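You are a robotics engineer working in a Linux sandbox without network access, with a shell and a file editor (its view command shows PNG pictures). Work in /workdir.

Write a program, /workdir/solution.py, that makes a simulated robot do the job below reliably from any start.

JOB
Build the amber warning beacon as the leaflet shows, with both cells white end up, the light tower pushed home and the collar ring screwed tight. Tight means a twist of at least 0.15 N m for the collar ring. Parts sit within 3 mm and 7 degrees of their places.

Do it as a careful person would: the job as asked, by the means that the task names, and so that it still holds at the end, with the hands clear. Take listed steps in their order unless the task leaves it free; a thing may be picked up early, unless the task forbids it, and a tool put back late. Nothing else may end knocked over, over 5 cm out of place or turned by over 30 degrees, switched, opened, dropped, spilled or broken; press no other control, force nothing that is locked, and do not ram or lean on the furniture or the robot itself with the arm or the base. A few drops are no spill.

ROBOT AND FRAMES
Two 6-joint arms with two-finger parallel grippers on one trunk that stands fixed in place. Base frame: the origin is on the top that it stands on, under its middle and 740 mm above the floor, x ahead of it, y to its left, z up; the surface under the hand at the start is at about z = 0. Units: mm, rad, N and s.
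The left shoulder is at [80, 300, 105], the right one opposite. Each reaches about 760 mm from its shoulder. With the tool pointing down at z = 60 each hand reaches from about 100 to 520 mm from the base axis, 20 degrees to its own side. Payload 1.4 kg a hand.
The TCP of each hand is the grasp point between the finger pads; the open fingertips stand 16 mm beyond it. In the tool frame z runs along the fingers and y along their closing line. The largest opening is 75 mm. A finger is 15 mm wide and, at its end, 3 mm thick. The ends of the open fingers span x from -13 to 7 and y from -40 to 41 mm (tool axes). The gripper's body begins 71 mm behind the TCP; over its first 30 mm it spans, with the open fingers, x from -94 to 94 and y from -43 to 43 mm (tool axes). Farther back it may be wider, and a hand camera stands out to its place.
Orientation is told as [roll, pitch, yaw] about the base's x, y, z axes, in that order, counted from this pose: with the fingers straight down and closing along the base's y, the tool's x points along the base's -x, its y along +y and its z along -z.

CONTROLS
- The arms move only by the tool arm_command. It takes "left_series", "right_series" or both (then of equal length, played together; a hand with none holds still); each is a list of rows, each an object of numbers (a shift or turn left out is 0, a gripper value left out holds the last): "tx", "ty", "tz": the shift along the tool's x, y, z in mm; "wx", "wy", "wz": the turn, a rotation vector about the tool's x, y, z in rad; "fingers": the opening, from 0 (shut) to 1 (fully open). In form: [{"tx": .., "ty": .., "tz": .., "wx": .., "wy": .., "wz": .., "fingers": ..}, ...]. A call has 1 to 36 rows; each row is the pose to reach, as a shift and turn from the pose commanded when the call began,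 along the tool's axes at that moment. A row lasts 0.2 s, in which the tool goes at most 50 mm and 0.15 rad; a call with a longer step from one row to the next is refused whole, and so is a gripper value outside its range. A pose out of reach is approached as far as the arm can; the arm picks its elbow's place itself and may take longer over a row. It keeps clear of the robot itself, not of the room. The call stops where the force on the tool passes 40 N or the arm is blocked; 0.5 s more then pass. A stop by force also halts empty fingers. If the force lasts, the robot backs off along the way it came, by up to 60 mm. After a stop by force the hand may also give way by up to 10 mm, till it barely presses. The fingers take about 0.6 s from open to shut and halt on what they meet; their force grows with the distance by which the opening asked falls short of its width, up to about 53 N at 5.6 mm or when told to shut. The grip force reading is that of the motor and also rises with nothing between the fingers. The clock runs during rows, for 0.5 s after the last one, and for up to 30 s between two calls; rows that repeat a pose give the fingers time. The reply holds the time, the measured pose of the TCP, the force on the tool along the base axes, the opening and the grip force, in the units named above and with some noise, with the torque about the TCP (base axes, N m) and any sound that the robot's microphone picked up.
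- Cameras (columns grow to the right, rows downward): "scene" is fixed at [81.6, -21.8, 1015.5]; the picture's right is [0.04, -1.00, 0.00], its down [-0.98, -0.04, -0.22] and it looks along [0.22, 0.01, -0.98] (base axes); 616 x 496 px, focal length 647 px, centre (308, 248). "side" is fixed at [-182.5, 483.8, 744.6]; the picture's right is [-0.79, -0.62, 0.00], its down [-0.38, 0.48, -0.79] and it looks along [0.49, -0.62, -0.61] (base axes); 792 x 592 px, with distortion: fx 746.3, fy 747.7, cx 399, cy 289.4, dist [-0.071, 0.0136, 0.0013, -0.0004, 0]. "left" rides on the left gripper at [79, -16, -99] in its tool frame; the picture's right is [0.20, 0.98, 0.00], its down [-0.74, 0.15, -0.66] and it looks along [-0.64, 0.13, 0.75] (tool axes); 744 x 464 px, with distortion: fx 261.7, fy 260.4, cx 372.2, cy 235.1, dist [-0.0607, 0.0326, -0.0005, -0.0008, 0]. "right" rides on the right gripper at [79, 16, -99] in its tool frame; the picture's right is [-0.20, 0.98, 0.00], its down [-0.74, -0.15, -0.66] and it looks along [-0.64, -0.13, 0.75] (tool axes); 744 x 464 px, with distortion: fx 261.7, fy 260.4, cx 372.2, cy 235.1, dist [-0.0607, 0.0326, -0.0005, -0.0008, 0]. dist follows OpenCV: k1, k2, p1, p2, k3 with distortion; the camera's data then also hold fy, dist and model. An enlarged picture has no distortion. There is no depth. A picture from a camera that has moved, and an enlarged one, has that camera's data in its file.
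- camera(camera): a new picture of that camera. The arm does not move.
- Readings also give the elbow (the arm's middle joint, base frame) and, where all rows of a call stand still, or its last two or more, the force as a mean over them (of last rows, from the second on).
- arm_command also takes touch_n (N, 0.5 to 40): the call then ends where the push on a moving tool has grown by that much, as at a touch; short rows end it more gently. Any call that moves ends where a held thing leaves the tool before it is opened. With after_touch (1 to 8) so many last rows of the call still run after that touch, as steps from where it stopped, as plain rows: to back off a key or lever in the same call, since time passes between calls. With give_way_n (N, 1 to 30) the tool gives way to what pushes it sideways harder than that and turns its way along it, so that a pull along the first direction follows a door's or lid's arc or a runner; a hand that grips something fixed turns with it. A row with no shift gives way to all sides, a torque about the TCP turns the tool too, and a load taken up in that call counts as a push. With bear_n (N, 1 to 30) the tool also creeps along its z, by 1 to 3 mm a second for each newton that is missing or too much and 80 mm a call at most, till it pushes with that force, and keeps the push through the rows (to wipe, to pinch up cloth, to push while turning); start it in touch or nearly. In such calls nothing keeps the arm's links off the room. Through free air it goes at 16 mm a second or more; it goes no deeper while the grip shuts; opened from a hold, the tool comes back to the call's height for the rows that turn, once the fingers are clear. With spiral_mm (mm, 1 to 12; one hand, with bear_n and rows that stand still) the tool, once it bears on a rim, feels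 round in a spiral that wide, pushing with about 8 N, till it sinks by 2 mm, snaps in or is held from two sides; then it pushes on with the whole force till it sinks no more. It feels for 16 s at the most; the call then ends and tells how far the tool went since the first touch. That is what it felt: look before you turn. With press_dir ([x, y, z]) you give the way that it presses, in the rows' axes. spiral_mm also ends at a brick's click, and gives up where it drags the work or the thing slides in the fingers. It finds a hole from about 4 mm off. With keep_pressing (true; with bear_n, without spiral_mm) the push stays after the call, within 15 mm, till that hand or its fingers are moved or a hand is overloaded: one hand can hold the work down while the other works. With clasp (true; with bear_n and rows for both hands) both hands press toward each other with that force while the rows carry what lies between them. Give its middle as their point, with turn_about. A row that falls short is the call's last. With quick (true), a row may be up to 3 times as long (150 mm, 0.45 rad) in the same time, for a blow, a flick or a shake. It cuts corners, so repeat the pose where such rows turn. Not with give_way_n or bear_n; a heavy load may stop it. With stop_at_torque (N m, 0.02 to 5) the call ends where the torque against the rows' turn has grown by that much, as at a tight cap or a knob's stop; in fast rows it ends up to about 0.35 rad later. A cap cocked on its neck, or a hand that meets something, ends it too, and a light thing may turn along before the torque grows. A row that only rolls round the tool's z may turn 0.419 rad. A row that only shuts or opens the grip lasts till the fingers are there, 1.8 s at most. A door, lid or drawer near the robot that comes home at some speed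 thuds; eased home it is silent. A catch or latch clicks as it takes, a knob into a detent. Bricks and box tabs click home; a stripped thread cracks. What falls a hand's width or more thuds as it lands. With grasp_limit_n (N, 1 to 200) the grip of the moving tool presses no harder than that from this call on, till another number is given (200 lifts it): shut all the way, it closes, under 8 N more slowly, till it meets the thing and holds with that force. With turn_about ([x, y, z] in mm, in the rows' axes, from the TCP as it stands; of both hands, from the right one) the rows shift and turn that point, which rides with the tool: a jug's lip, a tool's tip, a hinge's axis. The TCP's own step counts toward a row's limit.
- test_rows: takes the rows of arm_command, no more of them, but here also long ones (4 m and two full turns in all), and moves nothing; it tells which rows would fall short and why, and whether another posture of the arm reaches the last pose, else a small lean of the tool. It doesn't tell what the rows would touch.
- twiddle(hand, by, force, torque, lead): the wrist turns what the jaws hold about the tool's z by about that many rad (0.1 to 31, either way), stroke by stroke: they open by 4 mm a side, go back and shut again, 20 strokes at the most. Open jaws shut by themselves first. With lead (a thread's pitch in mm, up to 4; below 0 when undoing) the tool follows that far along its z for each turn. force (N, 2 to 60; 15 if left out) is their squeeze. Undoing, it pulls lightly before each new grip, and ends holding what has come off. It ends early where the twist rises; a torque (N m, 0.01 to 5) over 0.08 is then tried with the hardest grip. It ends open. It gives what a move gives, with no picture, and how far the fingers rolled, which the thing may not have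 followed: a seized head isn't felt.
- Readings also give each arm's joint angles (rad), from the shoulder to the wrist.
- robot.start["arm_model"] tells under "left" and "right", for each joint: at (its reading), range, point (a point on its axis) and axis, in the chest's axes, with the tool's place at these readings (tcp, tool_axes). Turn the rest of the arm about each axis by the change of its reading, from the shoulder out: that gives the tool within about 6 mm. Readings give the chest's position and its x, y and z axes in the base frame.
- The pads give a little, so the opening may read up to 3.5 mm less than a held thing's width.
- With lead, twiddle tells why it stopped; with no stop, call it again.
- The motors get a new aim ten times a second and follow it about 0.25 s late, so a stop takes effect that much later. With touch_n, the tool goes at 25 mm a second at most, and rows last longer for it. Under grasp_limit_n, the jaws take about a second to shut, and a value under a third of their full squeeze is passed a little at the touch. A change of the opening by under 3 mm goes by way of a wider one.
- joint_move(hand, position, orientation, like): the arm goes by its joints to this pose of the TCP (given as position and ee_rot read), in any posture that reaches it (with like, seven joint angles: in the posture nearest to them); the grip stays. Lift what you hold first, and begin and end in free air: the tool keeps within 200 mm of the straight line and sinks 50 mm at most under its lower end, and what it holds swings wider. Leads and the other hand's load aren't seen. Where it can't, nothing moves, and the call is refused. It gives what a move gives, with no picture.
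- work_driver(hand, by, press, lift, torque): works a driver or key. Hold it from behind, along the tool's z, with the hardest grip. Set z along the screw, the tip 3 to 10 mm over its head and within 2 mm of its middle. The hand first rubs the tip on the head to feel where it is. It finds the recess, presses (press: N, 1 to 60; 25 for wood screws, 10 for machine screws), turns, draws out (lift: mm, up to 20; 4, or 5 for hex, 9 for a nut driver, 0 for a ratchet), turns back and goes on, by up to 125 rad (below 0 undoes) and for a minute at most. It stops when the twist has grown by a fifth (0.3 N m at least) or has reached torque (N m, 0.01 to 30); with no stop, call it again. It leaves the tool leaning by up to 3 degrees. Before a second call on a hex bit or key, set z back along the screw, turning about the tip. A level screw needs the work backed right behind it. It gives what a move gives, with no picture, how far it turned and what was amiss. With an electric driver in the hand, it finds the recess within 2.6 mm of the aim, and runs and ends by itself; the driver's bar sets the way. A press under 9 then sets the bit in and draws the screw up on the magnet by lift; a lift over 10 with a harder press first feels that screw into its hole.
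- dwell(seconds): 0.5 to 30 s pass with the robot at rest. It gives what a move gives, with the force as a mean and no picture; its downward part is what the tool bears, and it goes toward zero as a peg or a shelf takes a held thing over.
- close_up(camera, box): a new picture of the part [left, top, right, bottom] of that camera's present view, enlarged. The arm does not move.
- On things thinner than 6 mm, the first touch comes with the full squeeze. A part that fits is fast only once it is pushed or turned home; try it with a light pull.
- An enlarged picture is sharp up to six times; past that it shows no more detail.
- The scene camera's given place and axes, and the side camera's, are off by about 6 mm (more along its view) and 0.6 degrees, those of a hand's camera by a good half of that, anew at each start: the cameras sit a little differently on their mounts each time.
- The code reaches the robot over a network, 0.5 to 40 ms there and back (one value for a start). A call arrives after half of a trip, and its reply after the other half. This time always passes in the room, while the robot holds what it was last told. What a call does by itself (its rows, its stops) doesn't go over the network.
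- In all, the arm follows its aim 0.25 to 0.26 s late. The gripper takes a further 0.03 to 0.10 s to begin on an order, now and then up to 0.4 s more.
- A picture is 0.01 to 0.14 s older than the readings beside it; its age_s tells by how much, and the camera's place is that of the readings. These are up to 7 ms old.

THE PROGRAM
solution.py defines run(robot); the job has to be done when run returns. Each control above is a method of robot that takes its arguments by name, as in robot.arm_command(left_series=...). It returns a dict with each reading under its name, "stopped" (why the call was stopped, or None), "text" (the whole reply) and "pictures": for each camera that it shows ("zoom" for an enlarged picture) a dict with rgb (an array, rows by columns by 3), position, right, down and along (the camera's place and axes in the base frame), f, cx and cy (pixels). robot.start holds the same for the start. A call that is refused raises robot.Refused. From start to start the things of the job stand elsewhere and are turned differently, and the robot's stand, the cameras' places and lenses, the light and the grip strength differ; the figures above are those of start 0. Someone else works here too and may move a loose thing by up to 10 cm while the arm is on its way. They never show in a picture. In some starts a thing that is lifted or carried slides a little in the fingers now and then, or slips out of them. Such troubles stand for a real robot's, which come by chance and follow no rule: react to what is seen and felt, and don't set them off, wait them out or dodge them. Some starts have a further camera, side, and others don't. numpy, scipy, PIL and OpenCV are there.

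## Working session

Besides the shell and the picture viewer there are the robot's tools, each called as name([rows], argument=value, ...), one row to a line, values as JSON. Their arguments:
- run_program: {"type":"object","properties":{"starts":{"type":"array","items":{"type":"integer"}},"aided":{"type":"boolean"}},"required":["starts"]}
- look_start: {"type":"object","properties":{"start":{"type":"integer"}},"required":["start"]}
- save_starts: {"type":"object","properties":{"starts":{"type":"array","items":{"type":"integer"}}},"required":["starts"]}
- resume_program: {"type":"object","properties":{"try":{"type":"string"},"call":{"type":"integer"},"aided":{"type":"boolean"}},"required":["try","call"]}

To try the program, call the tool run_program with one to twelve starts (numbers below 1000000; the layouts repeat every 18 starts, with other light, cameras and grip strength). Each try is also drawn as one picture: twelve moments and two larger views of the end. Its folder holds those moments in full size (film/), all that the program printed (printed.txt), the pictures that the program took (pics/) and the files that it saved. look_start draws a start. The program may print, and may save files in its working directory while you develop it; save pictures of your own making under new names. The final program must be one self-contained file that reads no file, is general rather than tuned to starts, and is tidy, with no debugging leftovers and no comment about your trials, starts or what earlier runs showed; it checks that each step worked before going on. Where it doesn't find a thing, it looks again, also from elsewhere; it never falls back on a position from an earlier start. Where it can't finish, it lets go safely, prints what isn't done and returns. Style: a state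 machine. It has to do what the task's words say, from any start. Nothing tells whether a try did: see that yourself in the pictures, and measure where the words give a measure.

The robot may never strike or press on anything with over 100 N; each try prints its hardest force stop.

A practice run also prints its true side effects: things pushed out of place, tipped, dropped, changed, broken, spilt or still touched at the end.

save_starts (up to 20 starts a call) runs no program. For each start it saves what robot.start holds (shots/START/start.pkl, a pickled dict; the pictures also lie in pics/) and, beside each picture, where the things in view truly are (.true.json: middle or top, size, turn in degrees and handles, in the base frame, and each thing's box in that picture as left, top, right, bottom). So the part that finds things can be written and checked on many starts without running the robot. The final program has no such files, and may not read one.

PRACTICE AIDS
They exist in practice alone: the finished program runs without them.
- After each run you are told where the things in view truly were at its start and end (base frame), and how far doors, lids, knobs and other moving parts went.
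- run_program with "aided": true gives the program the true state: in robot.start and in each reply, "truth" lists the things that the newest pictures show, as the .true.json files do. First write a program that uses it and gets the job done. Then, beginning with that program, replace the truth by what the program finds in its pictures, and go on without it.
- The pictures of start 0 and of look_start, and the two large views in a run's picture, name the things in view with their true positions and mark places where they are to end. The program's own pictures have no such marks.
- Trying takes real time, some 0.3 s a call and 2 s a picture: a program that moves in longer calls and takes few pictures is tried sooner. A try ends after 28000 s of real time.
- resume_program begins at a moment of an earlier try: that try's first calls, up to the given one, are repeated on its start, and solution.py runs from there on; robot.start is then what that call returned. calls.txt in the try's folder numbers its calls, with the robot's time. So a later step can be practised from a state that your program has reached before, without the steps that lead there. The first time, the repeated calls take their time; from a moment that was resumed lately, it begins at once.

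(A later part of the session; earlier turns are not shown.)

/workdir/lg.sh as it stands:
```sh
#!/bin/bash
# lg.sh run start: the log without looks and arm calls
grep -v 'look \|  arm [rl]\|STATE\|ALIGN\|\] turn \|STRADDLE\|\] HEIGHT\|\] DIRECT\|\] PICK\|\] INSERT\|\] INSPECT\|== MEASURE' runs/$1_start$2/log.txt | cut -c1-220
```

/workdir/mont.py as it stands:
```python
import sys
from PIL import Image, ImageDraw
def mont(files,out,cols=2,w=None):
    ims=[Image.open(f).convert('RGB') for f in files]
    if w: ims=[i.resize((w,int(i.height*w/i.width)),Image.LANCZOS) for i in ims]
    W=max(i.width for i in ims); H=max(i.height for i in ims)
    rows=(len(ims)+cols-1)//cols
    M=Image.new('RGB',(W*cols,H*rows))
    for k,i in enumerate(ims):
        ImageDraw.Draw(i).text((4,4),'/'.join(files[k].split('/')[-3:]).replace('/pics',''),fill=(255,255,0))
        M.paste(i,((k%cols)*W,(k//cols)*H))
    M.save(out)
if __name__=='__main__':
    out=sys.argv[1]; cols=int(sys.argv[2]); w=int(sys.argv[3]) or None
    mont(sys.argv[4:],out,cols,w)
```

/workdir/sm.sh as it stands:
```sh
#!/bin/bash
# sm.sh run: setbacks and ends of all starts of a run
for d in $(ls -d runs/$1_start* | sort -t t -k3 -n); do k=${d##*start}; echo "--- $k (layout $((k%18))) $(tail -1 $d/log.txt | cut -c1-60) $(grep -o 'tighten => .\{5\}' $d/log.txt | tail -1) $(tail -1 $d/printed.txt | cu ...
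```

```bash
cd /workdir && cat src/40_world.py src/50_plan.py
```

```text
# ---------------------------------------------------------------- the table and what stands on it

ROUGH = np.array([12.0, 12.0, 0.3, 0.004, 0.004, 1.5])
NUDGED = np.array([1.5, 1.5, 0.3, 0.004, 0.004, 0.04])
TRAVEL_HEIGHTS = (50, 85, 110, 135, 170)
FOOT_PLATE = Box((-48, -102, 0), (28, 102, 8))


class Obstacle:
    """Something to keep away from; `margin` allows for how roughly its place is known."""

    def __init__(self, solids, pose=np.eye(4), margin=0.0):
        self.shape, self.pose, self.margin, self.parent = Shape([], solids), pose, margin, None


class Part:
    """A thing of the job. It rests somewhere (`mark`), or it rides at `local` on a hand or on the base."""

    def __init__(self, kind):
        self.kind, self.shape, self.soft, self.fitted = kind, SHAPES[kind], kind == "seal", False
        self.rest(frame(-1000 * UP), ROUGH)
        self.lost = True

    def rest(self, pose, spread):
        self.mark, self.parent, self.local, self.margin, self.lost = Landmark(pose, spread), None, None, spread[0], False

    def ride(self, parent, pose):
        self.mark, self.parent, self.local, self.margin = None, parent, inverse(parent.pose) @ pose, 0.0

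    @property
    def rough(self):
        """Whether it has not been seen from close by since it was found."""
        return self.margin >= ROUGH[0]

    @property
    def middle(self):
        return middle_of(self.shape, self.pose)

    @property
    def pose(self):
        return self.mark.pose if self.parent is None else self.parent.pose @ self.local

    @property
    def points(self):
        return apply(self.pose, self.shape.cloud)

    @property
    def lying(self):
        return tilt_of(self.pose) > 1


class World:
    """Knows what is where, and finds clear ways for the arms."""

    def __init__(self, arms):
        self.arms, self.obstacles = arms, []
        self.parts = [Part(kind) for kind in ("base", "cell", "cell", "board", "tower", "seal", "lens", "collar", "holder")]
        self.base, self.holder = self.parts[0], self.parts[-1]
        arms[0].idle = arms[0].lookout(0, 170)
        self.parked = {arm: arm.outline(arm.idle) for arm in arms}
        self.fixtures = [Obstacle([Tube(52, 0, 45), Tube(42, 0, 110), Tube(25, 0, 600)])]
        self.fixtures += [Obstacle([Tube(48, 0, 140), FOOT_PLATE], frame(arm.foot * [1, 1, 0])) for arm in arms]

    def part(self, kind):
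        return next(part for part in self.parts if part.kind == kind)

    def hand(self, arm, q, opening, load=None):
        """The hand at these joint angles as spheres, with what it carries: a (shape, pose in the tool frame)."""
        rows = hand_spheres(round(opening), arm.side)
        if load:
            cloud = apply(load[1], load[0].cloud)
            rows = np.vstack([rows, np.c_[cloud, np.zeros(len(cloud))]])
        return np.c_[apply(arm.pose_at(q), rows[:, :3]), rows[:, 3]]

    def room(self, arm, q, opening, load=None, skip=()):
        """The least gap between the arm at these joint angles and anything but the table and the parts in `skip`.
        One arm works at a time; the other waits in its idle posture."""
        hand, links = self.hand(arm, q, opening, load), arm.link_spheres(q)
        body = np.vstack([hand, links])
        gaps = [sphere_gap(hand[hand[:, 3] > 0], links[:4]) + 8]
        skip = [*skip, arm]
        for thing in self.fixtures + self.obstacles + self.parts:
            if not carried_by(thing, skip):
                spheres = hand if thing in self.fixtures[1:] else body
                gaps.append(gap_to(spheres, thing.shape, thing.pose) - thing.margin)
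        for other in self.arms:
            if other is not arm:
                gaps.append(sphere_gap(body[body[:, 3] > 0], self.parked[other]) - 25)
        return min(gaps)

    def raised(self, arm, q, opening, load, height):
        """The posture with the hand lifted until all of it is `height` above the table."""
        low, high = np.minimum(arm.limits[:, 0] + 0.06, q), np.maximum(arm.limits[:, 1] - 0.06, q)
        for _ in range(30):
            if lowest(self.hand(arm, q, opening, load)) >= height:
                break
            higher = arm.solve(shifted(arm.chain(q)[0], 9 * UP))
            q = np.clip(q - [0, 0.025, 0, 0, 0, 0] if higher is None else higher, low, high)
        return q

    def ways(self, arm, goal, opening, load):
        """Lists of postures that lead to `goal`: over the top of the parts at first, then by ever wider detours."""
        start, chance = arm.joints, np.random.default_rng(0)
        if norm(arm.pose_at(goal)[:3, 3] - arm.pose[:3, 3]) < 60:
            yield [goal]
        heights = TRAVEL_HEIGHTS if load else TRAVEL_HEIGHTS[1:] + TRAVEL_HEIGHTS[:1]
        ends = [[self.raised(arm, q, opening, load, height) for q in (start, goal)] for height in heights]
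        for height, (a, b) in zip(heights, ends):
            count = int(np.abs(b - a).max() / 0.35) + 2
            yield [self.raised(arm, q, opening, load, height) for q in np.linspace(a, b, count)] + [goal]
        for spread in np.linspace(0.2, 1.0, 400):
            a, b = ends[chance.integers(len(ends))][0], ends[chance.integers(len(ends))][1]
            detour = chance.normal(0, spread * np.array([0.3, 0.4, 0.5, 0.6, 0.5, 0.5]))
            vias = [np.clip(a + share * (b - a) + detour, *(arm.limits + [0.1, -0.1]).T)
                    for share in np.sort(chance.random(chance.integers(1, 3)))]
            if all(arm.solve(arm.chain(q)[0]) is not None and abs(q[4]) < 1.2 for q in vias):
                yield [a] + [self.raised(arm, q, opening, load, TRAVEL_HEIGHTS[1]) for q in vias] + [b, goal]

    def route(self, arm, goal, opening):
        """Postures that lead to `goal` with room to spare."""
        start, load = arm.joints, arm.held and (arm.held.shape, arm.held.local)
        opening = max(opening, arm.opening)
        needed = [min(20.0, self.room(arm, q, opening, load) - 2) for q in (start, goal)]
        floor = min(20.0, *(lowest(self.hand(arm, q, opening, load)) - 2 for q in (start, goal)))

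        def clear(q):
            gap = min(20.0, *(least + 40 * np.abs(q - end).max() for least, end in zip(needed, (start, goal))))
            return lowest(self.hand(arm, q, opening, load)) > floor and self.room(arm, q, opening, load) > gap

        for waypoints in self.ways(arm, goal, opening, load):
            legs = zip([start] + waypoints, waypoints)
            steps = np.vstack([np.linspace(a, b, int(np.abs(b - a).max() / 0.04) + 2)[1:] for a, b in legs])
            if all(clear(q) for offset in (4, 0, 2, 6, 1, 3, 5, 7) for q in steps[offset::8]):
                return waypoints
        raise Setback(f"no clear way for the {arm.side} arm")

    def travel(self, arm, goal, fingers=None):
        """Takes an arm to a pose, or to joint angles."""
        q = goal if goal.ndim == 1 else arm.joints_for(goal)
        if q is None:
            raise Setback(f"a pose is out of the {arm.side} arm's reach")
        for other in self.arms:
            if other is not arm and np.abs(other.joints - other.idle).max() > 0.1:
                self.travel(other, other.idle)
        waypoints = self.route(arm, q, fingers or 0)
        kept = [b for a, b in zip([arm.joints] + waypoints, waypoints) if np.abs(b - a).max() > 1e-6]
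        arm.sweep(kept or [q], fingers)


def middle_of(shape, pose):
    """The point on the table under the middle of a thing."""
    return apply(pose, UP * (shape.cloud[:, 2].min() + shape.cloud[:, 2].max()) / 2) * [1, 1, 0]


def carried_by(thing, others):
    """Whether a thing is one of the others, or rides on one of them."""
    return thing in others or (getattr(thing, "parent", None) is not None and carried_by(thing.parent, others))


def gap_to(spheres, shape, pose):
    return float((shape.distance(apply(inverse(pose), spheres[:, :3])) - spheres[:, 3]).min())


def sphere_gap(some, others):
    return float((np.linalg.norm(some[:, None, :3] - others[:, :3], axis=-1) - some[:, None, 3] - others[:, 3]).min())


def lowest(spheres):
    return float((spheres[:, 2] - spheres[:, 3]).min())


# ---------------------------------------------------------------- choosing grasps and places

class Handling:
    """How a kind of part is taken and put in: its width, the height of the fingertips above its foot (`lying`: along
    it), how much wider the fingers open to take it and to leave it, and their force. On the
    way down it is lined up at the heights `stops` above its seat, and it is let go at one of `releases`."""

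    def __init__(self, width, tips, spare, clear, force, stops=(), releases=(0,), lying=None):
        self.width, self.tips, self.spare, self.clear, self.force = width, tips, spare, clear, force
        self.stops, self.releases, self.lying = stops, releases, lying


HANDLING = {
    "base": Handling(54.6, 22.0, 20, 20, 25),
    "cell": Handling(15.0, 18.0, 16, 4.5, 20, (26, 18.5), (3, 7, 10), lying=19.5),
    "board": Handling(12.0, 4.6, 16, 5, 20, (20, 11)),
    "tower": Handling(13.0, 14.0, 16, 5, 30, (20, 11), (3,), lying=10.5),
    "seal": Handling(49.7, -8.0, 14, 11, 0, (68, 26, 11), (8.2,)),
    "lens": Handling(44.0, 22.0, 20, 12, 15, (62, 26, 11), lying=42.0),
    "collar": Handling(58.5, 8.0, 16, 13, 20, (72, 44, 10), (1,)),
}
TIP_EDGE, TIP_HALF = np.array([1.15, 0, FINGERTIP]), 5.85
YAWS = np.arange(24) * 15 * DEG


class Grasp:
    """A pose of the tool in a part's frame. Grasps of one `family` lead to the same choice of poses at the seat."""

    def __init__(self, part, tip, yaw, pitch, width, cost, family):
        turn = rot(UP * yaw) @ rot([0, pitch, 0]) @ TOOL_DOWN
        tool = frame(tip + UP * TIP_HALF * abs(np.sin(pitch)) - turn @ TIP_EDGE, turn)
        self.local, self.width, self.family = inverse(part.pose) @ tool, width, family
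        self.cost = cost + 12 * max(abs(self.local[2, 1]) - 0.05, 0)
        handling = HANDLING[part.kind]
        self.opening = min(width + (handling.clear if part.parent else handling.spare), FULL_OPENING)
        self.rise = max(part.points[:, 2].max() - tip[2], 0) + 14


def grasps(part):
    handling, pose = HANDLING[part.kind], part.pose
    if part.lying:
        footward = np.arctan2(-pose[1, 2], -pose[0, 2])
        tip = apply(pose, UP * handling.lying) * [1, 1, 0] + UP * max(pose[2, 3] - 5.0, 1.8)
        return [Grasp(part, tip, footward + back * np.pi, pitch * DEG, handling.width,
                      abs(pitch - (35 if back else -35)) / 30 + 1.5 * back, (back, pitch))
                for back in (0, 1) for pitch in (-35, -30, -24, -12, 0, 12, 24, 30, 35)]
    tip, pitches = pose[:3, 3] + UP * handling.tips, (0, -12, -24, -35, 15)
    if part.soft:
        tip[2] = max(tip[2], 1.3 + max(floor for floor in (-9, 0, HOLDER_TOP, 44.5) if floor < max(pose[2, 3], 0) + 3))
    if part.kind in ("board", "tower"):
        widths = (12.0, 17.0) if part.kind == "board" else (13.0, 13.0)
        return [Grasp(part, tip, yaw_of(pose) + k * np.pi / 2, pitch * DEG, widths[k % 2], abs(pitch) / 25, (k, pitch))
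                for k in range(4) for pitch in pitches]
    return [Grasp(part, tip, yaw_of(pose) + yaw, pitch * DEG, handling.width, abs(pitch) / 25,
                  (yaw, pitch) if part.shape.period else pitch) for yaw in YAWS for pitch in pitches]


def bearing(part):
    """How a held part sits in the tool frame. A soft one that has slid along one finger will right itself."""
    if not part.soft:
        return part.local
    return frame(part.local[:3, 3], rot(np.cross(part.local[:3, 2], unit(part.local[:3, 2] * [1, 0, 1]))) @ part.local[:3, :3])


class Plan:
    """An arm takes a part by `grasp` and puts it at `seat` on the base, or else down at `spot` on the table."""

    def __init__(self, arm, grasp, seat=None, release=0.0, spot=None):
        self.arm, self.grasp, self.seat, self.release, self.spot = arm, grasp, seat, release, spot


class Planner:
    def __init__(self, world):
        self.world, self.arms, self.base = world, world.arms, world.base

    def strain(self, arm, tool, opening, gap, load=None, skip=()):
        """How awkward a pose of the tool is; infinite where it is out of reach or nearer than `gap` to anything."""
        q = arm.joints_for(tool, 3 * DEG)
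        if q is None or lowest(self.world.hand(arm, q, opening)) < 1.2:
            return np.inf
        room = self.world.room(arm, q, opening, load, skip)
        if room < gap:
            return np.inf
        return (2 * max(0, 1 - arm.slack(q) / (20 * DEG)) ** 2 + 2 * max(0, 1 - room / (4 * gap)) ** 2
                + 0.15 * abs(q[5]) + 0.15 * abs(q[4]))

    def pick_cost(self, arm, part, pose, grasp):
        tool, gap = pose @ grasp.local, 0.5 if part.parent else 3.0
        skip = [part, self.world.holder] if part.soft and pose[2, 3] > 10 else [part]
        cost = grasp.cost + self.strain(arm, tool, grasp.opening, gap, skip=skip)
        if cost < np.inf:
            cost += 0.3 * self.strain(arm, shifted(tool, UP * grasp.rise), grasp.opening, 1.5 * gap, skip=skip)
        return cost

    def seats(self, part):
        """Where a part may go, in the base's frame."""
        fitted = [other for other in self.world.parts if other.fitted]
        if part.kind == "cell":
            taken = [other.local[0, 3] for other in fitted if other.kind == "cell"]
            places = [(x, 0, WELL_FLOOR) for x in (-WELL_X, WELL_X) if all(abs(x - other) > 5 for other in taken)]
        else:
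            places = [(0, 0, SEAT_HEIGHTS[part.kind])]
        return [upright(place, yaw) for place in places for yaw in ((0, np.pi) if part.shape.period else YAWS)]

    def best_seat(self, arm, part, local, width, enough=0.0, gap=1.0):
        """The cost, seat and height of release that suit a part held with the tool at `local`."""
        handling, best = HANDLING[part.kind], (np.inf, None, None)
        opening = min(width + handling.clear, FULL_OPENING)
        for seat, (rank, release) in itertools.product(self.seats(part), enumerate(handling.releases)):
            tool = self.base.pose @ seat @ local
            cost = 0.5 * rank
            if cost < best[0]:
                cost += self.strain(arm, shifted(tool, UP * release), opening, gap, skip=[part])
            if cost < best[0]:
                cost += 0.3 * self.strain(arm, shifted(tool, UP * handling.stops[0]), opening, 2 * gap, skip=[part])
            if cost < best[0]:
                best = cost, seat, release
            if best[0] < enough:
                break
        return best

    def picks(self, part, arms):
        """The best way of taking a part for each arm and family of grasps, as (cost, arm, grasp), best first."""
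        best = {}
        for arm, grasp in itertools.product(arms, grasps(part)):
            cost = self.pick_cost(arm, part, part.pose, grasp) + arm.handicap
            if cost < best.get((arm, grasp.family), [np.inf])[0]:
                best[arm, grasp.family] = cost, arm, grasp
        return sorted(best.values(), key=first)

    def direct(self, part):
        """The best plan that takes a part from where it is to its seat, if there is one."""
        best = np.inf, None
        for cost, arm, grasp in self.picks(part, self.arms):
            if cost < best[0]:
                more, seat, release = self.best_seat(arm, part, grasp.local, grasp.width)
                if cost + more < best[0]:
                    best = cost + more, Plan(arm, grasp, seat, release)
        return best

    def spots(self, part, ideal):
        """Free places on the table, those nearest to `ideal` first."""
        reach = np.linalg.norm(part.points[:, :2] - part.pose[:2, 3], axis=1).max()
        places = np.array([(x, y, 2.0) for x in range(130, 421, 15) for y in range(-480, 121, 15)], float)
        for thing in self.world.fixtures + self.world.obstacles + self.world.parts:
            if not carried_by(thing, [part]):
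                places = places[thing.shape.distance(apply(inverse(thing.pose), places)) > reach + thing.margin + 20]
        return places[np.argsort(np.linalg.norm(places[:, :2] - ideal[:2], axis=1))] * [1, 1, 0]

    def moved(self, part, place, turn):
        """The pose of a part when it is turned and set down at another place on the table."""
        height = part.pose[2, 3] if part.lying else 0.0
        return frame(place + UP * height, rot(UP * turn) @ part.pose[:3, :3])

    def finals(self, part, within=0.0):
        """The grasps by which a part can be put on its seat, as (cost, arm, grasp): the best, and all within so much."""
        options = [(grasp.cost + arm.handicap, arm, grasp) for arm, grasp in itertools.product(self.arms, grasps(part))]
        seat_costs, found, best = {}, [], np.inf
        for cost, arm, grasp in sorted(options, key=first):
            if cost > best + within:
                break
            if (arm, grasp.family) not in seat_costs:
                seat_costs[arm, grasp.family] = self.best_seat(arm, part, grasp.local, grasp.width, enough=0.5)[0]
            found.append((cost + seat_costs[arm, grasp.family], arm, grasp))
            best = min(best, found[-1][0])
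        return sorted((item for item in found if item[0] < min(best + within + 1e-6, np.inf)), key=first)

    def carry(self, part, picks, pose, limit):
        """The best of these picks by which a part can also be set down at `pose`, as a plan."""
        costs = [(cost + self.pick_cost(arm, part, pose, grasp) - grasp.cost, arm, grasp) for cost, arm, grasp in picks]
        cost, arm, grasp = min(costs, key=first, default=(np.inf, None, None))
        return Plan(arm, grasp, spot=pose) if cost < np.inf and cost < picks[0][0] + limit else None

    def staged(self, part):
        """A plan that sets a part down where and how it can be taken straight to its seat, if there is one."""
        finals, picks = self.finals(part, 0.3), self.picks(part, self.arms)[:4]
        finals = finals[::max(1, len(finals) // 6)]
        for limit in (0.8, 2.0, 6.0) if finals and picks else ():
            foot = finals[0][1].foot
            ideal = foot + unit((part.pose[:3, 3] - foot) * [1, 1, 0]) * 310
            for place, turn in itertools.product(self.spots(part, ideal)[:120:4], sorted(wrapped(YAWS), key=abs)):
                pose = self.moved(part, place, turn)
                if any(self.pick_cost(arm, part, pose, grasp) < grasp.cost + limit for _, arm, grasp in finals):
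                    plan = self.carry(part, picks, pose, limit)
                    if plan:
                        return plan
        return None

    def aside(self, arm, part):
        """A free place at which the held part can be laid down as it is held, or nearly so."""
        spots = self.spots(part, arm.foot + unit((part.middle - arm.foot) * [1, 1, 0]) * 300)[:160:8]
        for drop, posture, place, yaw in itertools.product((0, 4, 10), POSTURES[part.kind], spots, YAWS):
            spot = posed(part.shape, posture, place, yaw)
            tool = shifted(spot, UP * drop) @ inverse(part.local)
            if self.strain(arm, tool, min(arm.opening + 8, FULL_OPENING), 3, skip=[part]) < 2:
                return shifted(spot, UP * drop)
        raise Setback(f"no place to lay the {part.kind} down")

    def astride(self, yaw, tips, base=None):
        """The tool pointing down along the beacon's axis, with the fingertips at this height."""
        turn, base = rot(UP * yaw) @ TOOL_DOWN, self.base.pose if base is None else base
        return frame(apply(base, UP * tips) - turn @ TIP_EDGE, turn)

    def outward(self, arm):
        return float(np.arctan2(*(self.base.pose[:3, 3] - arm.foot)[1::-1]))

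    def stroke(self, arm):
        """The longest run of yaws, in clockwise order, through which the hand can turn astride the beacon."""
        yaws = self.outward(arm) + np.arange(120, -121, -6) * DEG
        runs = itertools.groupby(yaws, lambda yaw: self.strain(arm, self.astride(yaw, 45), 72, 8, skip=[self.base]) < 3.5)
        return max((list(run) for free, run in runs if free), key=len, default=[])

    def site_cost(self, pose, parts, limit=np.inf):
        """How awkward it is to fit these parts with the base at this pose."""
        base, mark = self.base, self.base.mark
        base.mark = Landmark(pose, NUDGED)
        strokes = len(self.stroke(self.arms[0]))
        total = 4 * max(0, 1 - strokes / 34) if strokes > 15 else np.inf
        for part in sorted(parts, key=lambda part: not part.lying):
            if total < limit:
                total += min(map(first, self.finals(part)), default=np.inf)
        base.mark = mark
        return total

    def site(self, parts):
        """A plan that sets the base where these parts are easier to fit; None if it stands well enough."""
        base, picks = self.base, self.picks(self.base, self.arms)
        best = self.site_cost(base.pose, parts) - 1.2, None
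        if not picks or best[0] < 0.4 * len(parts) - 1.2:
            return None
        foot, here = self.arms[0].foot, base.pose[:3, 3] * [1, 1, 0]
        ideal = foot + unit((here - foot) * [1, 1, 0]) * 285
        for place, side in itertools.product([here, *self.spots(base, ideal)[:240:6]], (-30 * DEG, 30 * DEG)):
            turn = wrapped(np.arctan2(*(place - foot)[1::-1]) + side - yaw_of(base.pose), np.pi)
            pose, effort = self.moved(base, place, turn), norm(place - here) / 300
            cost = effort + self.site_cost(pose, parts, best[0] - effort)
            plan = self.carry(base, picks[:12], pose, 2.0) if cost < best[0] else None
            if plan:
                best = cost, plan
        return best[1]

    def viewpoints(self, arm, part, yaws=(0, -0.7, 0.7, -1.4, 1.4)):
        """Poses of the tool from which the hand's camera sees a part well, the best first."""
        points = part.points
        target = np.array([*points[:, :2].mean(0), points[:, 2].max()])
        outward = np.arctan2(*(target - arm.foot)[1::-1])
        for gap, yaw, pitch in itertools.product((40, 60, 85), yaws, (0, -18, -35, -50)):
            turn = rot(UP * (outward + yaw)) @ rot([0, pitch * DEG, 0]) @ TOOL_DOWN
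            tool = frame(target - turn @ [12, 0, FINGERTIP + gap], turn)
            if self.strain(arm, tool, FULL_OPENING, 12) < 3:
                yield tool
```

```bash
cd /workdir && ./sm.sh 033 170 14; for k in 110 111; do echo ==== $k; ./lg.sh 033 $k | head -90; done
```

```text
--- 109 (layout 1) [466 606s] END cpu 179 tighten => 0.403 The beacon is built.
--- 110 (layout 2) [318 456s] END cpu 280  Not done: fitting the tower, fitting the seal, fitting the lens, fitti
[212 279s]  check the base is not where it was expected | must_see:1683 < check:2125
[314 435s]  fit the board is not where it was expected | must_see:1683 < target:1790 < align:1798
[317 442s]  fit the board is not where it was expected | must_see:1683 < target:1790 < align:1798
[317 442s]  set_aside no place to lay the tower down | aside:1524 < set_aside:2098
[317 442s]  set_aside no place to lay the tower down | aside:1524 < set_aside:2098
[317 442s]  set_aside no place to lay the tower down | aside:1524 < set_aside:2098
[317 442s]  set_aside no place to lay the tower down | aside:1524 < set_aside:2098
[317 442s]  set_aside no place to lay the tower down | aside:1524 < set_aside:2098
[317 442s]  set_aside no place to lay the tower down | aside:1524 < set_aside:2098
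[317 442s]  set_aside no place to lay the tower down | aside:1524 < set_aside:2098
--- 111 (layout 3) [255 377s] END cpu 164  Not done: fitting the tower, fitting the seal, fitting the lens, fitti
[144 217s]  fetch the right arm was stopped on its way | sweep:744 < travel:1066 < put_down:1777
[209 298s]  check the base is not where it was expected | must_see:1683 < check:2125
[248 355s]  fit the board is not where it was expected | must_see:1683 < target:1790 < align:1798
[254 366s]  fit the board is not where it was expected | must_see:1683 < target:1790 < align:1798
[254 366s]  set_aside no place to lay the tower down | aside:1524 < set_aside:2098
[254 366s]  set_aside no place to lay the tower down | aside:1524 < set_aside:2098
[254 366s]  set_aside no place to lay the tower down | aside:1524 < set_aside:2098
[254 366s]  set_aside no place to lay the tower down | aside:1524 < set_aside:2098
[254 366s]  set_aside no place to lay the tower down | aside:1524 < set_aside:2098
[254 366s]  set_aside no place to lay the tower down | aside:1524 < set_aside:2098
[254 366s]  set_aside no place to lay the tower down | aside:1524 < set_aside:2098
--- 112 (layout 4) [115 199s] END cpu 193  Not done: fitting the board, fitting the tower, fitting the seal, fitt
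[113 185s]  fit no clear way for the right arm | route:1054 < travel:1064 < insert:1813
[114 190s]  fit no clear way for the right arm | route:1054 < travel:1064 < insert:1813
[115 199s]  set_aside no clear way for the right arm | route:1054 < travel:1064 < put_down:1777
[115 199s]  set_aside no clear way for the right arm | route:1054 < travel:1064 < put_down:1777
[115 199s]  set_aside no clear way for the right arm | route:1054 < travel:1064 < put_down:1777
[115 199s]  set_aside no clear way for the right arm | route:1054 < travel:1064 < put_down:1777
[115 199s]  set_aside no clear way for the right arm | route:1054 < travel:1064 < put_down:1777
[115 199s]  set_aside no clear way for the right arm | route:1054 < travel:1064 < put_down:1777
[115 199s]  set_aside no clear way for the right arm | route:1054 < travel:1064 < put_down:1777
--- 113 (layout 5) [188 278s] END cpu 138  Not done: fitting the cell, fitting the cell, fitting the board, fitti
[117 168s]  check the cell is not where it was expected | must_see:1683 < check:2125
[118 172s]  fetch no way to take the cell to its place | fetch:2078
[169 248s]  fit the cell has slid too far in the fingers | align:1805 < insert:1817
[173 256s]  fit the base is not where it was expected | must_see:1683 < target:1793 < align:1798
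[187 272s]  set_aside a pose is out of the right arm's reach | travel:1060 < put_down:1777 < set_aside:2098
[187 272s]  set_aside a pose is out of the right arm's reach | travel:1060 < put_down:1777 < set_aside:2098
[187 272s]  set_aside a pose is out of the right arm's reach | travel:1060 < put_down:1777 < set_aside:2098
[187 272s]  set_aside a pose is out of the right arm's reach | travel:1060 < put_down:1777 < set_aside:2098
[187 272s]  set_aside a pose is out of the right arm's reach | travel:1060 < put_down:1777 < set_aside:2098
[187 272s]  set_aside a pose is out of the right arm's reach | travel:1060 < put_down:1777 < set_aside:2098
[187 272s]  set_aside a pose is out of the right arm's reach | travel:1060 < put_down:1777 < set_aside:2098
--- 114 (layout 6) [190 301s] END cpu 123  Not done: fitting the cell, fitting the board, fitting the tower, fitt
[96 172s]  fetch the fingers did not close on the cell | pick:1725 < carry_out:2090 < fetch:2079
[100 176s]  fetch the cell is not where it was expected | must_see:1683 < pick:1710 < carry_out:2090
[127 208s]  fetch the fingers did not close on the cell | pick:1725 < carry_out:2090 < fetch:2079
[142 222s]  fetch the fingers did not close on the cell | pick:1725 < carry_out:2090 < fetch:2079
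[146 227s]  fetch the cell is not where it was expected | must_see:1683 < pick:1710 < carry_out:2090
[178 280s]  fetch the left arm was stopped on its way | sweep:744 < travel:1066 < put_down:1777
[187 290s]  set_aside the cell is not where it was expected | must_see:1683 < put_down:1784 < set_aside:2098
--- 115 (layout 7) [280 433s] END cpu 123  Not done: fitting the tower, fitting the seal, fitting the lens, fitti
[177 265s]  fetch the fingers did not close on the tower | pick:1725 < carry_out:2090 < fetch:2079
[197 302s]  fetch the fingers did not close on the tower | pick:1725 < carry_out:2090 < fetch:2079
[217 349s]  fetch the fingers did not close on the tower | pick:1725 < carry_out:2090 < fetch:2079
[243 385s]  fetch the fingers did not close on the tower | pick:1725 < carry_out:2090 < fetch:2079
[269 425s]  fetch the fingers did not close on the tower | pick:1725 < carry_out:2090 < fetch:2079
[279 431s]  fetch a pose is out of the right arm's reach | line:765 < glide:772 < pick:1715
--- 116 (layout 8) [406 649s] END cpu 288  Not done: fitting the tower, fitting the seal, fitting the lens, fitti
[86 151s]  check the cell is not where it was expected | must_see:1683 < check:2125
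[87 154s]  fetch no way to take the cell to its place | fetch:2078
[139 232s]  fit the base is not where it was expected | must_see:1683 < target:1793 < align:1798
[320 520s]  fit the tower did not snap in | fit:2111
[328 531s]  fit the tower has slid too far in the fingers | align:1805 < insert:1814
[359 571s]  fit the board is not where it was expected | must_see:1683 < target:1790 < align:1798
[368 586s]  fit the board is not where it was expected | must_see:1683 < target:1790 < align:1798
[393 622s]  fit the board is not where it was expected | must_see:1683 < target:1790 < align:1798
[396 628s]  fit the board is not where it was expected | must_see:1683 < target:1790 < align:1798
==== 110
[0 0s] FIND_FINGERS
[1 0s] find_fingers => True cpu 0.1
[1 0s] FIND_FINGERS
[2 0s] find_fingers => True cpu 0.1
[2 0s] == SEARCH cell
[13 0s] scan scene cpu 65 found [('base', 319, -334, 0.5), ('cell', 158, -491, 0.47), ('board', 365, -90, 0.52), ('tower', 396, -455, 0.42), ('lens', 277, -421, 0.48)] lost ['cell', 'seal', 'collar', 'holder']
[23 34s] scan scene cpu 6 found [('cell', 484, -154, 0.33), ('seal', 308, -231, 0.82), ('collar', 204, -318, 0.4)] lost []
[26 44s] CALIBRATE right base
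[48 82s] == SITE cell
[48 82s] SITE 
[48 82s] site => ('right', (np.float64(4.974188368183839), 0), 0.0, '[ 315.3 -332.9    0. ] yaw 22.7 tilt 0.0') cpu 16.4
[62 115s] PUT_DOWN right 
[70 125s] == FETCH cell
[70 125s] direct => (np.float64(0.29), ('right', 0, 3, False)) cpu 0.6
[86 140s] == FIT cell
[98 154s] == CHECK cell
[99 154s] == FETCH cell
[99 154s] direct => (np.float64(1.76), ('right', -12, 7, False)) cpu 1.1
[114 170s] == FIT cell
[132 188s] == CHECK cell
[133 188s] == FETCH board
[133 188s] direct => (np.float64(0.32), ('right', (3, 0), 0, False)) cpu 0.1
[145 200s] == FIT board
[161 221s] == CHECK board
[162 221s] == FETCH tower
[162 221s] direct => (inf, None) cpu 0.0
[162 221s] STAGED tower
[162 221s] staged => ('right', (1, -12), 0.0, '[ 355.  -435.     6.6] yaw -29.3 tilt 90.0') cpu 0.0
[173 231s] PUT_DOWN right 
[181 240s] == FETCH tower
[181 240s] direct => (np.float64(0.88), ('right', (0, -35), 3, False)) cpu 0.1
[193 256s] == FIT tower
[202 270s] PRESS_HOME right tower
[207 276s] press_home => True cpu 0.0
[210 279s] == CHECK tower
[212 279s] !! SETBACK check the base is not where it was expected | must_see:1683 < check:2125 < g:2301
[212 279s] == RECOVER tower
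[213 282s] == SEARCH tower
[222 282s] scan scene cpu 10 found [] lost ['base']
[231 296s] scan scene cpu 9 found [] lost ['base']
[242 308s] scan scene cpu 9 found [] lost ['base']
[253 321s] scan scene cpu 9 found [] lost ['base']
[264 335s] scan side cpu 12 found [] lost ['base']
[272 335s] scan right cpu 12 found [] lost ['base']
[281 361s] scan side cpu 12 found [] lost ['base']
[286 361s] scan right cpu 8 found [] lost ['base']
[297 385s] scan side cpu 20 found [('base', 305, -333, 0.39)] lost []
[300 410s] == SITE tower
[300 410s] SITE 
[300 410s] site => None cpu 9.8
[300 410s] == FETCH tower
[300 410s] direct => (np.float64(0.57), ('right', (3, -12), 3, False)) cpu 0.1
[311 433s] == FIT tower
[314 435s] !! SETBACK fit the board is not where it was expected | must_see:1683 < target:1790 < align:1798 < g:2252
[314 435s] == RECOVER tower
[314 435s] == FIT tower
[317 442s] !! SETBACK fit the board is not where it was expected | must_see:1683 < target:1790 < align:1798 < g:2252
[317 442s] == RECOVER tower
[317 442s] == SET_ASIDE tower
[317 442s] !! SETBACK set_aside no place to lay the tower down | aside:1524 < set_aside:2098 < g:2301
[317 442s] == RECOVER tower
[317 442s] == SET_ASIDE tower
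[317 442s] !! SETBACK set_aside no place to lay the tower down | aside:1524 < set_aside:2098 < g:2301
[317 442s] == RECOVER tower
[317 442s] == SET_ASIDE tower
[317 442s] !! SETBACK set_aside no place to lay the tower down | aside:1524 < set_aside:2098 < g:2301
[317 442s] == RECOVER tower
[317 442s] == SET_ASIDE tower
[317 442s] !! SETBACK set_aside no place to lay the tower down | aside:1524 < set_aside:2098 < g:2301
[317 442s] == RECOVER tower
[317 442s] == SET_ASIDE tower
[317 442s] !! SETBACK set_aside no place to lay the tower down | aside:1524 < set_aside:2098 < g:2301
[317 442s] == RECOVER tower
[317 442s] == SET_ASIDE tower
[317 442s] !! SETBACK set_aside no place to lay the tower down | aside:1524 < set_aside:2098 < g:2301
[317 442s] == FINISH tower
[317 442s] == SET_ASIDE tower
[317 442s] !! SETBACK set_aside no place to lay the tower down | aside:1524 < set_aside:2098 < g:2301
[318 456s] END cpu 280
==== 111
[0 0s] FIND_FINGERS
[1 0s] find_fingers => True cpu 0.1
[1 0s] FIND_FINGERS
[2 0s] find_fingers => True cpu 0.1
[2 0s] == SEARCH cell
[7 0s] scan scene cpu 29 found [('base', 324, -152, 0.55), ('cell', 367, 97, 0.61), ('cell', 239, -154, 0.59), ('board', 194, -76, 0.66), ('tower', 279, -82, 0.62), ('seal', 154, 35, 0.89), ('lens', 264, -270, 0.73), ('c
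[13 36s] CALIBRATE right base
[35 74s] == SITE cell
[35 74s] SITE 
[35 74s] site => None cpu 14.8
[35 74s] == FETCH cell
[35 74s] direct => (np.float64(1.4), ('right', -24, 3, False)) cpu 0.9
[54 108s] == FIT cell
[70 126s] == CHECK cell
[71 126s] == FETCH cell
[71 126s] direct => (np.float64(1.64), ('right', -12, 10, False)) cpu 1.2
[82 138s] == FIT cell
[98 157s] == CHECK cell
[99 157s] == FETCH board
[99 157s] direct => (np.float64(0.48), ('right', (1, 0), 0, False)) cpu 0.2
[110 172s] == FIT board
[126 194s] == CHECK board
[127 194s] == FETCH tower
[127 194s] direct => (inf, None) cpu 0.1
[127 194s] STAGED tower
[127 194s] staged => ('right', (0, -24), 0.0, '[280.  -75.    6.7] yaw -100.7 tilt 90.0') cpu 0.2
[143 212s] PUT_DOWN right 
[144 217s] !! SETBACK fetch the right arm was stopped on its way | sweep:744 < travel:1066 < put_down:1777 < g:2252
[144 217s] == RECOVER tower
[148 221s] == FETCH tower
[148 221s] direct => (np.float64(4.67), ('right', (1, 12), 3, False)) cpu 0.1
[148 221s] STAGED tower
[148 221s] staged => ('right', (1, 0), 0.0, '[280.  -90.    6.7] yaw -147.0 tilt 90.0') cpu 0.1
[161 236s] PUT_DOWN right 
[169 246s] == FETCH tower
[169 246s] direct => (np.float64(2.36), ('right', (1, 24), 3, False)) cpu 0.1
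[183 259s] == FIT tower
[199 287s] PRESS_HOME right tower
[204 293s] press_home => True cpu 0.0
[207 298s] == CHECK tower
[209 298s] !! SETBACK check the base is not where it was expected | must_see:1683 < check:2125 < g:2301
[209 298s] == RECOVER tower
[210 301s] == SEARCH tower
[214 301s] scan scene cpu 4 found [] lost ['base']
[221 309s] scan scene cpu 5 found [] lost ['base']
[228 318s] scan scene cpu 6 found [('base', 324, -152, 0.36)] lost []
[231 328s] == SITE tower
[231 328s] SITE 
[231 328s] site => None cpu 11.3
[231 328s] == FETCH tower
[231 328s] direct => (np.float64(0.72), ('right', (3, -12), 3, False)) cpu 0.1
[242 349s] == FIT tower
[248 355s] !! SETBACK fit the board is not where it was expected | must_see:1683 < target:1790 < align:1798 < g:2252
[248 355s] == RECOVER tower
[248 355s] == FIT tower
[254 366s] !! SETBACK fit the board is not where it was expected | must_see:1683 < target:1790 < align:1798 < g:2252
[254 366s] == RECOVER tower
[254 366s] == SET_ASIDE tower
[254 366s] !! SETBACK set_aside no place to lay the tower down | aside:1524 < set_aside:2098 < g:2301
[254 366s] == RECOVER tower
[254 366s] == SET_ASIDE tower
[254 366s] !! SETBACK set_aside no place to lay the tower down | aside:1524 < set_aside:2098 < g:2301
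[254 366s] == RECOVER tower
[254 366s] == SET_ASIDE tower
[254 366s] !! SETBACK set_aside no place to lay the tower down | aside:1524 < set_aside:2098 < g:2301
[254 366s] == RECOVER tower
[254 366s] == SET_ASIDE tower
[254 366s] !! SETBACK set_aside no place to lay the tower down | aside:1524 < set_aside:2098 < g:2301
[254 366s] == RECOVER tower
[254 366s] == SET_ASIDE tower
[254 366s] !! SETBACK set_aside no place to lay the tower down | aside:1524 < set_aside:2098 < g:2301
[254 366s] == RECOVER tower
[254 366s] == SET_ASIDE tower
[254 366s] !! SETBACK set_aside no place to lay the tower down | aside:1524 < set_aside:2098 < g:2301
[254 366s] == FINISH tower
[254 366s] == SET_ASIDE tower
[254 366s] !! SETBACK set_aside no place to lay the tower down | aside:1524 < set_aside:2098 < g:2301
[255 377s] END cpu 164
```

```bash
cd /workdir && sed -i 's/| cut -c1-220$/| cut -c1-200 | uniq | awk '"'"'{k=$0; sub(\/^\\[[0-9]* [0-9]*s\\] \/,"",k); if (!(seen[$0]++)) print}'"'"'/' lg.sh && cat lg.sh; ls runs/033_start110/my | sed -n '/^19[0-9]\|^2[01]/p' | tr '\n' ' '; grep -A12 '^\[207 ' runs/033_start110/log.txt | cut -c1-230 | tail -14; python mont.py pics/m1.png 3 600 runs/033_start110/my/20[0-2]*.jpg runs/033_start110/my/21[12]*.jpg runs/033_start111/my/20[89]*.jpg | tail -1
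```

```text
#!/bin/bash
# lg.sh run start: the log without looks and arm calls
grep -v 'look \|  arm [rl]\|STATE\|ALIGN\|\] turn \|STRADDLE\|\] HEIGHT\|\] DIRECT\|\] PICK\|\] INSERT\|\] INSPECT\|== MEASURE' runs/$1_start$2/log.txt | cut -c1-200 | uniq | awk '{k=$0; sub(/^\[[0-9]* [0-9]*s\] /,"",k); if (!(seen[$0]++)) print}'
193_tower.jpg 195_base_board_tower.jpg 197_base_board_tower.jpg 199_base_board_tower.jpg 201_base_board_tower.jpg 211_base_tower.jpg 212_base_tower.jpg [207 276s]    arm r 4  F [-1.2, 0.9, 1.6] T [-0.01, 0.06, -0.04] w 12.0 25.6  
[207 276s] press_home => True cpu 0.0
[208 277s]    arm r 2  F [0.3, 0.9, 0.6] T [0.0, -0.02, -0.04] w 17.0 0.0  
[209 278s]    arm r 1 {'grasp_limit_n': 200} F [-0.2, 0.9, 0.7] T [-0.01, -0.03, -0.04] w 17.0 0.1  
[210 279s]    arm r 6  F [-0.6, -0.5, -1.2] T [-0.04, 0.01, 0.03] w 17.0 0.0  
[210 279s] STATE 210 check
[210 279s] == CHECK tower
[211 279s] look base q 0.42 n 76 moved [ 0.28 -0.48  1.95] [-0.6 -0.1  0. ] sd [2.3 2.3 1.6] -> [ 315.9 -334.1    2. ] yaw 22.8 tilt 0.6
[211 279s] look tower q 0.79 n 37 moved [ 0.46 -0.07  0.64] [ 0.1 -0.   1.2] sd [1. 1. 2.] -> [ 316.  -333.8   78.2] yaw 24.0 tilt 0.1
[212 279s] look base q 0.43 n 78 moved [ 0.35 -0.45  1.62] [-0.7 -0.  24.1] sd [5.5 5.5 1.9] -> [ 315.9 -334.1    1.6] yaw 46.8 tilt 0.6
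[212 279s] look tower q 0.77 n 36 moved [ 0.55 -0.05  0.37] [ 0.1 -0.2  1.9] sd [5.1 5.1 2.2] -> [ 316.1 -333.7   78. ] yaw 24.6 tilt 0.3
[212 279s] !! SETBACK check the base is not where it was expected | must_see:1683 < check:2125 < g:2301
[212 279s] == RECOVER tower
[213 282s]    arm r 1  F [-0.7, -1.1, -0.2] T [0.01, 0.0, 0.01] w 17.0 0.1  
```

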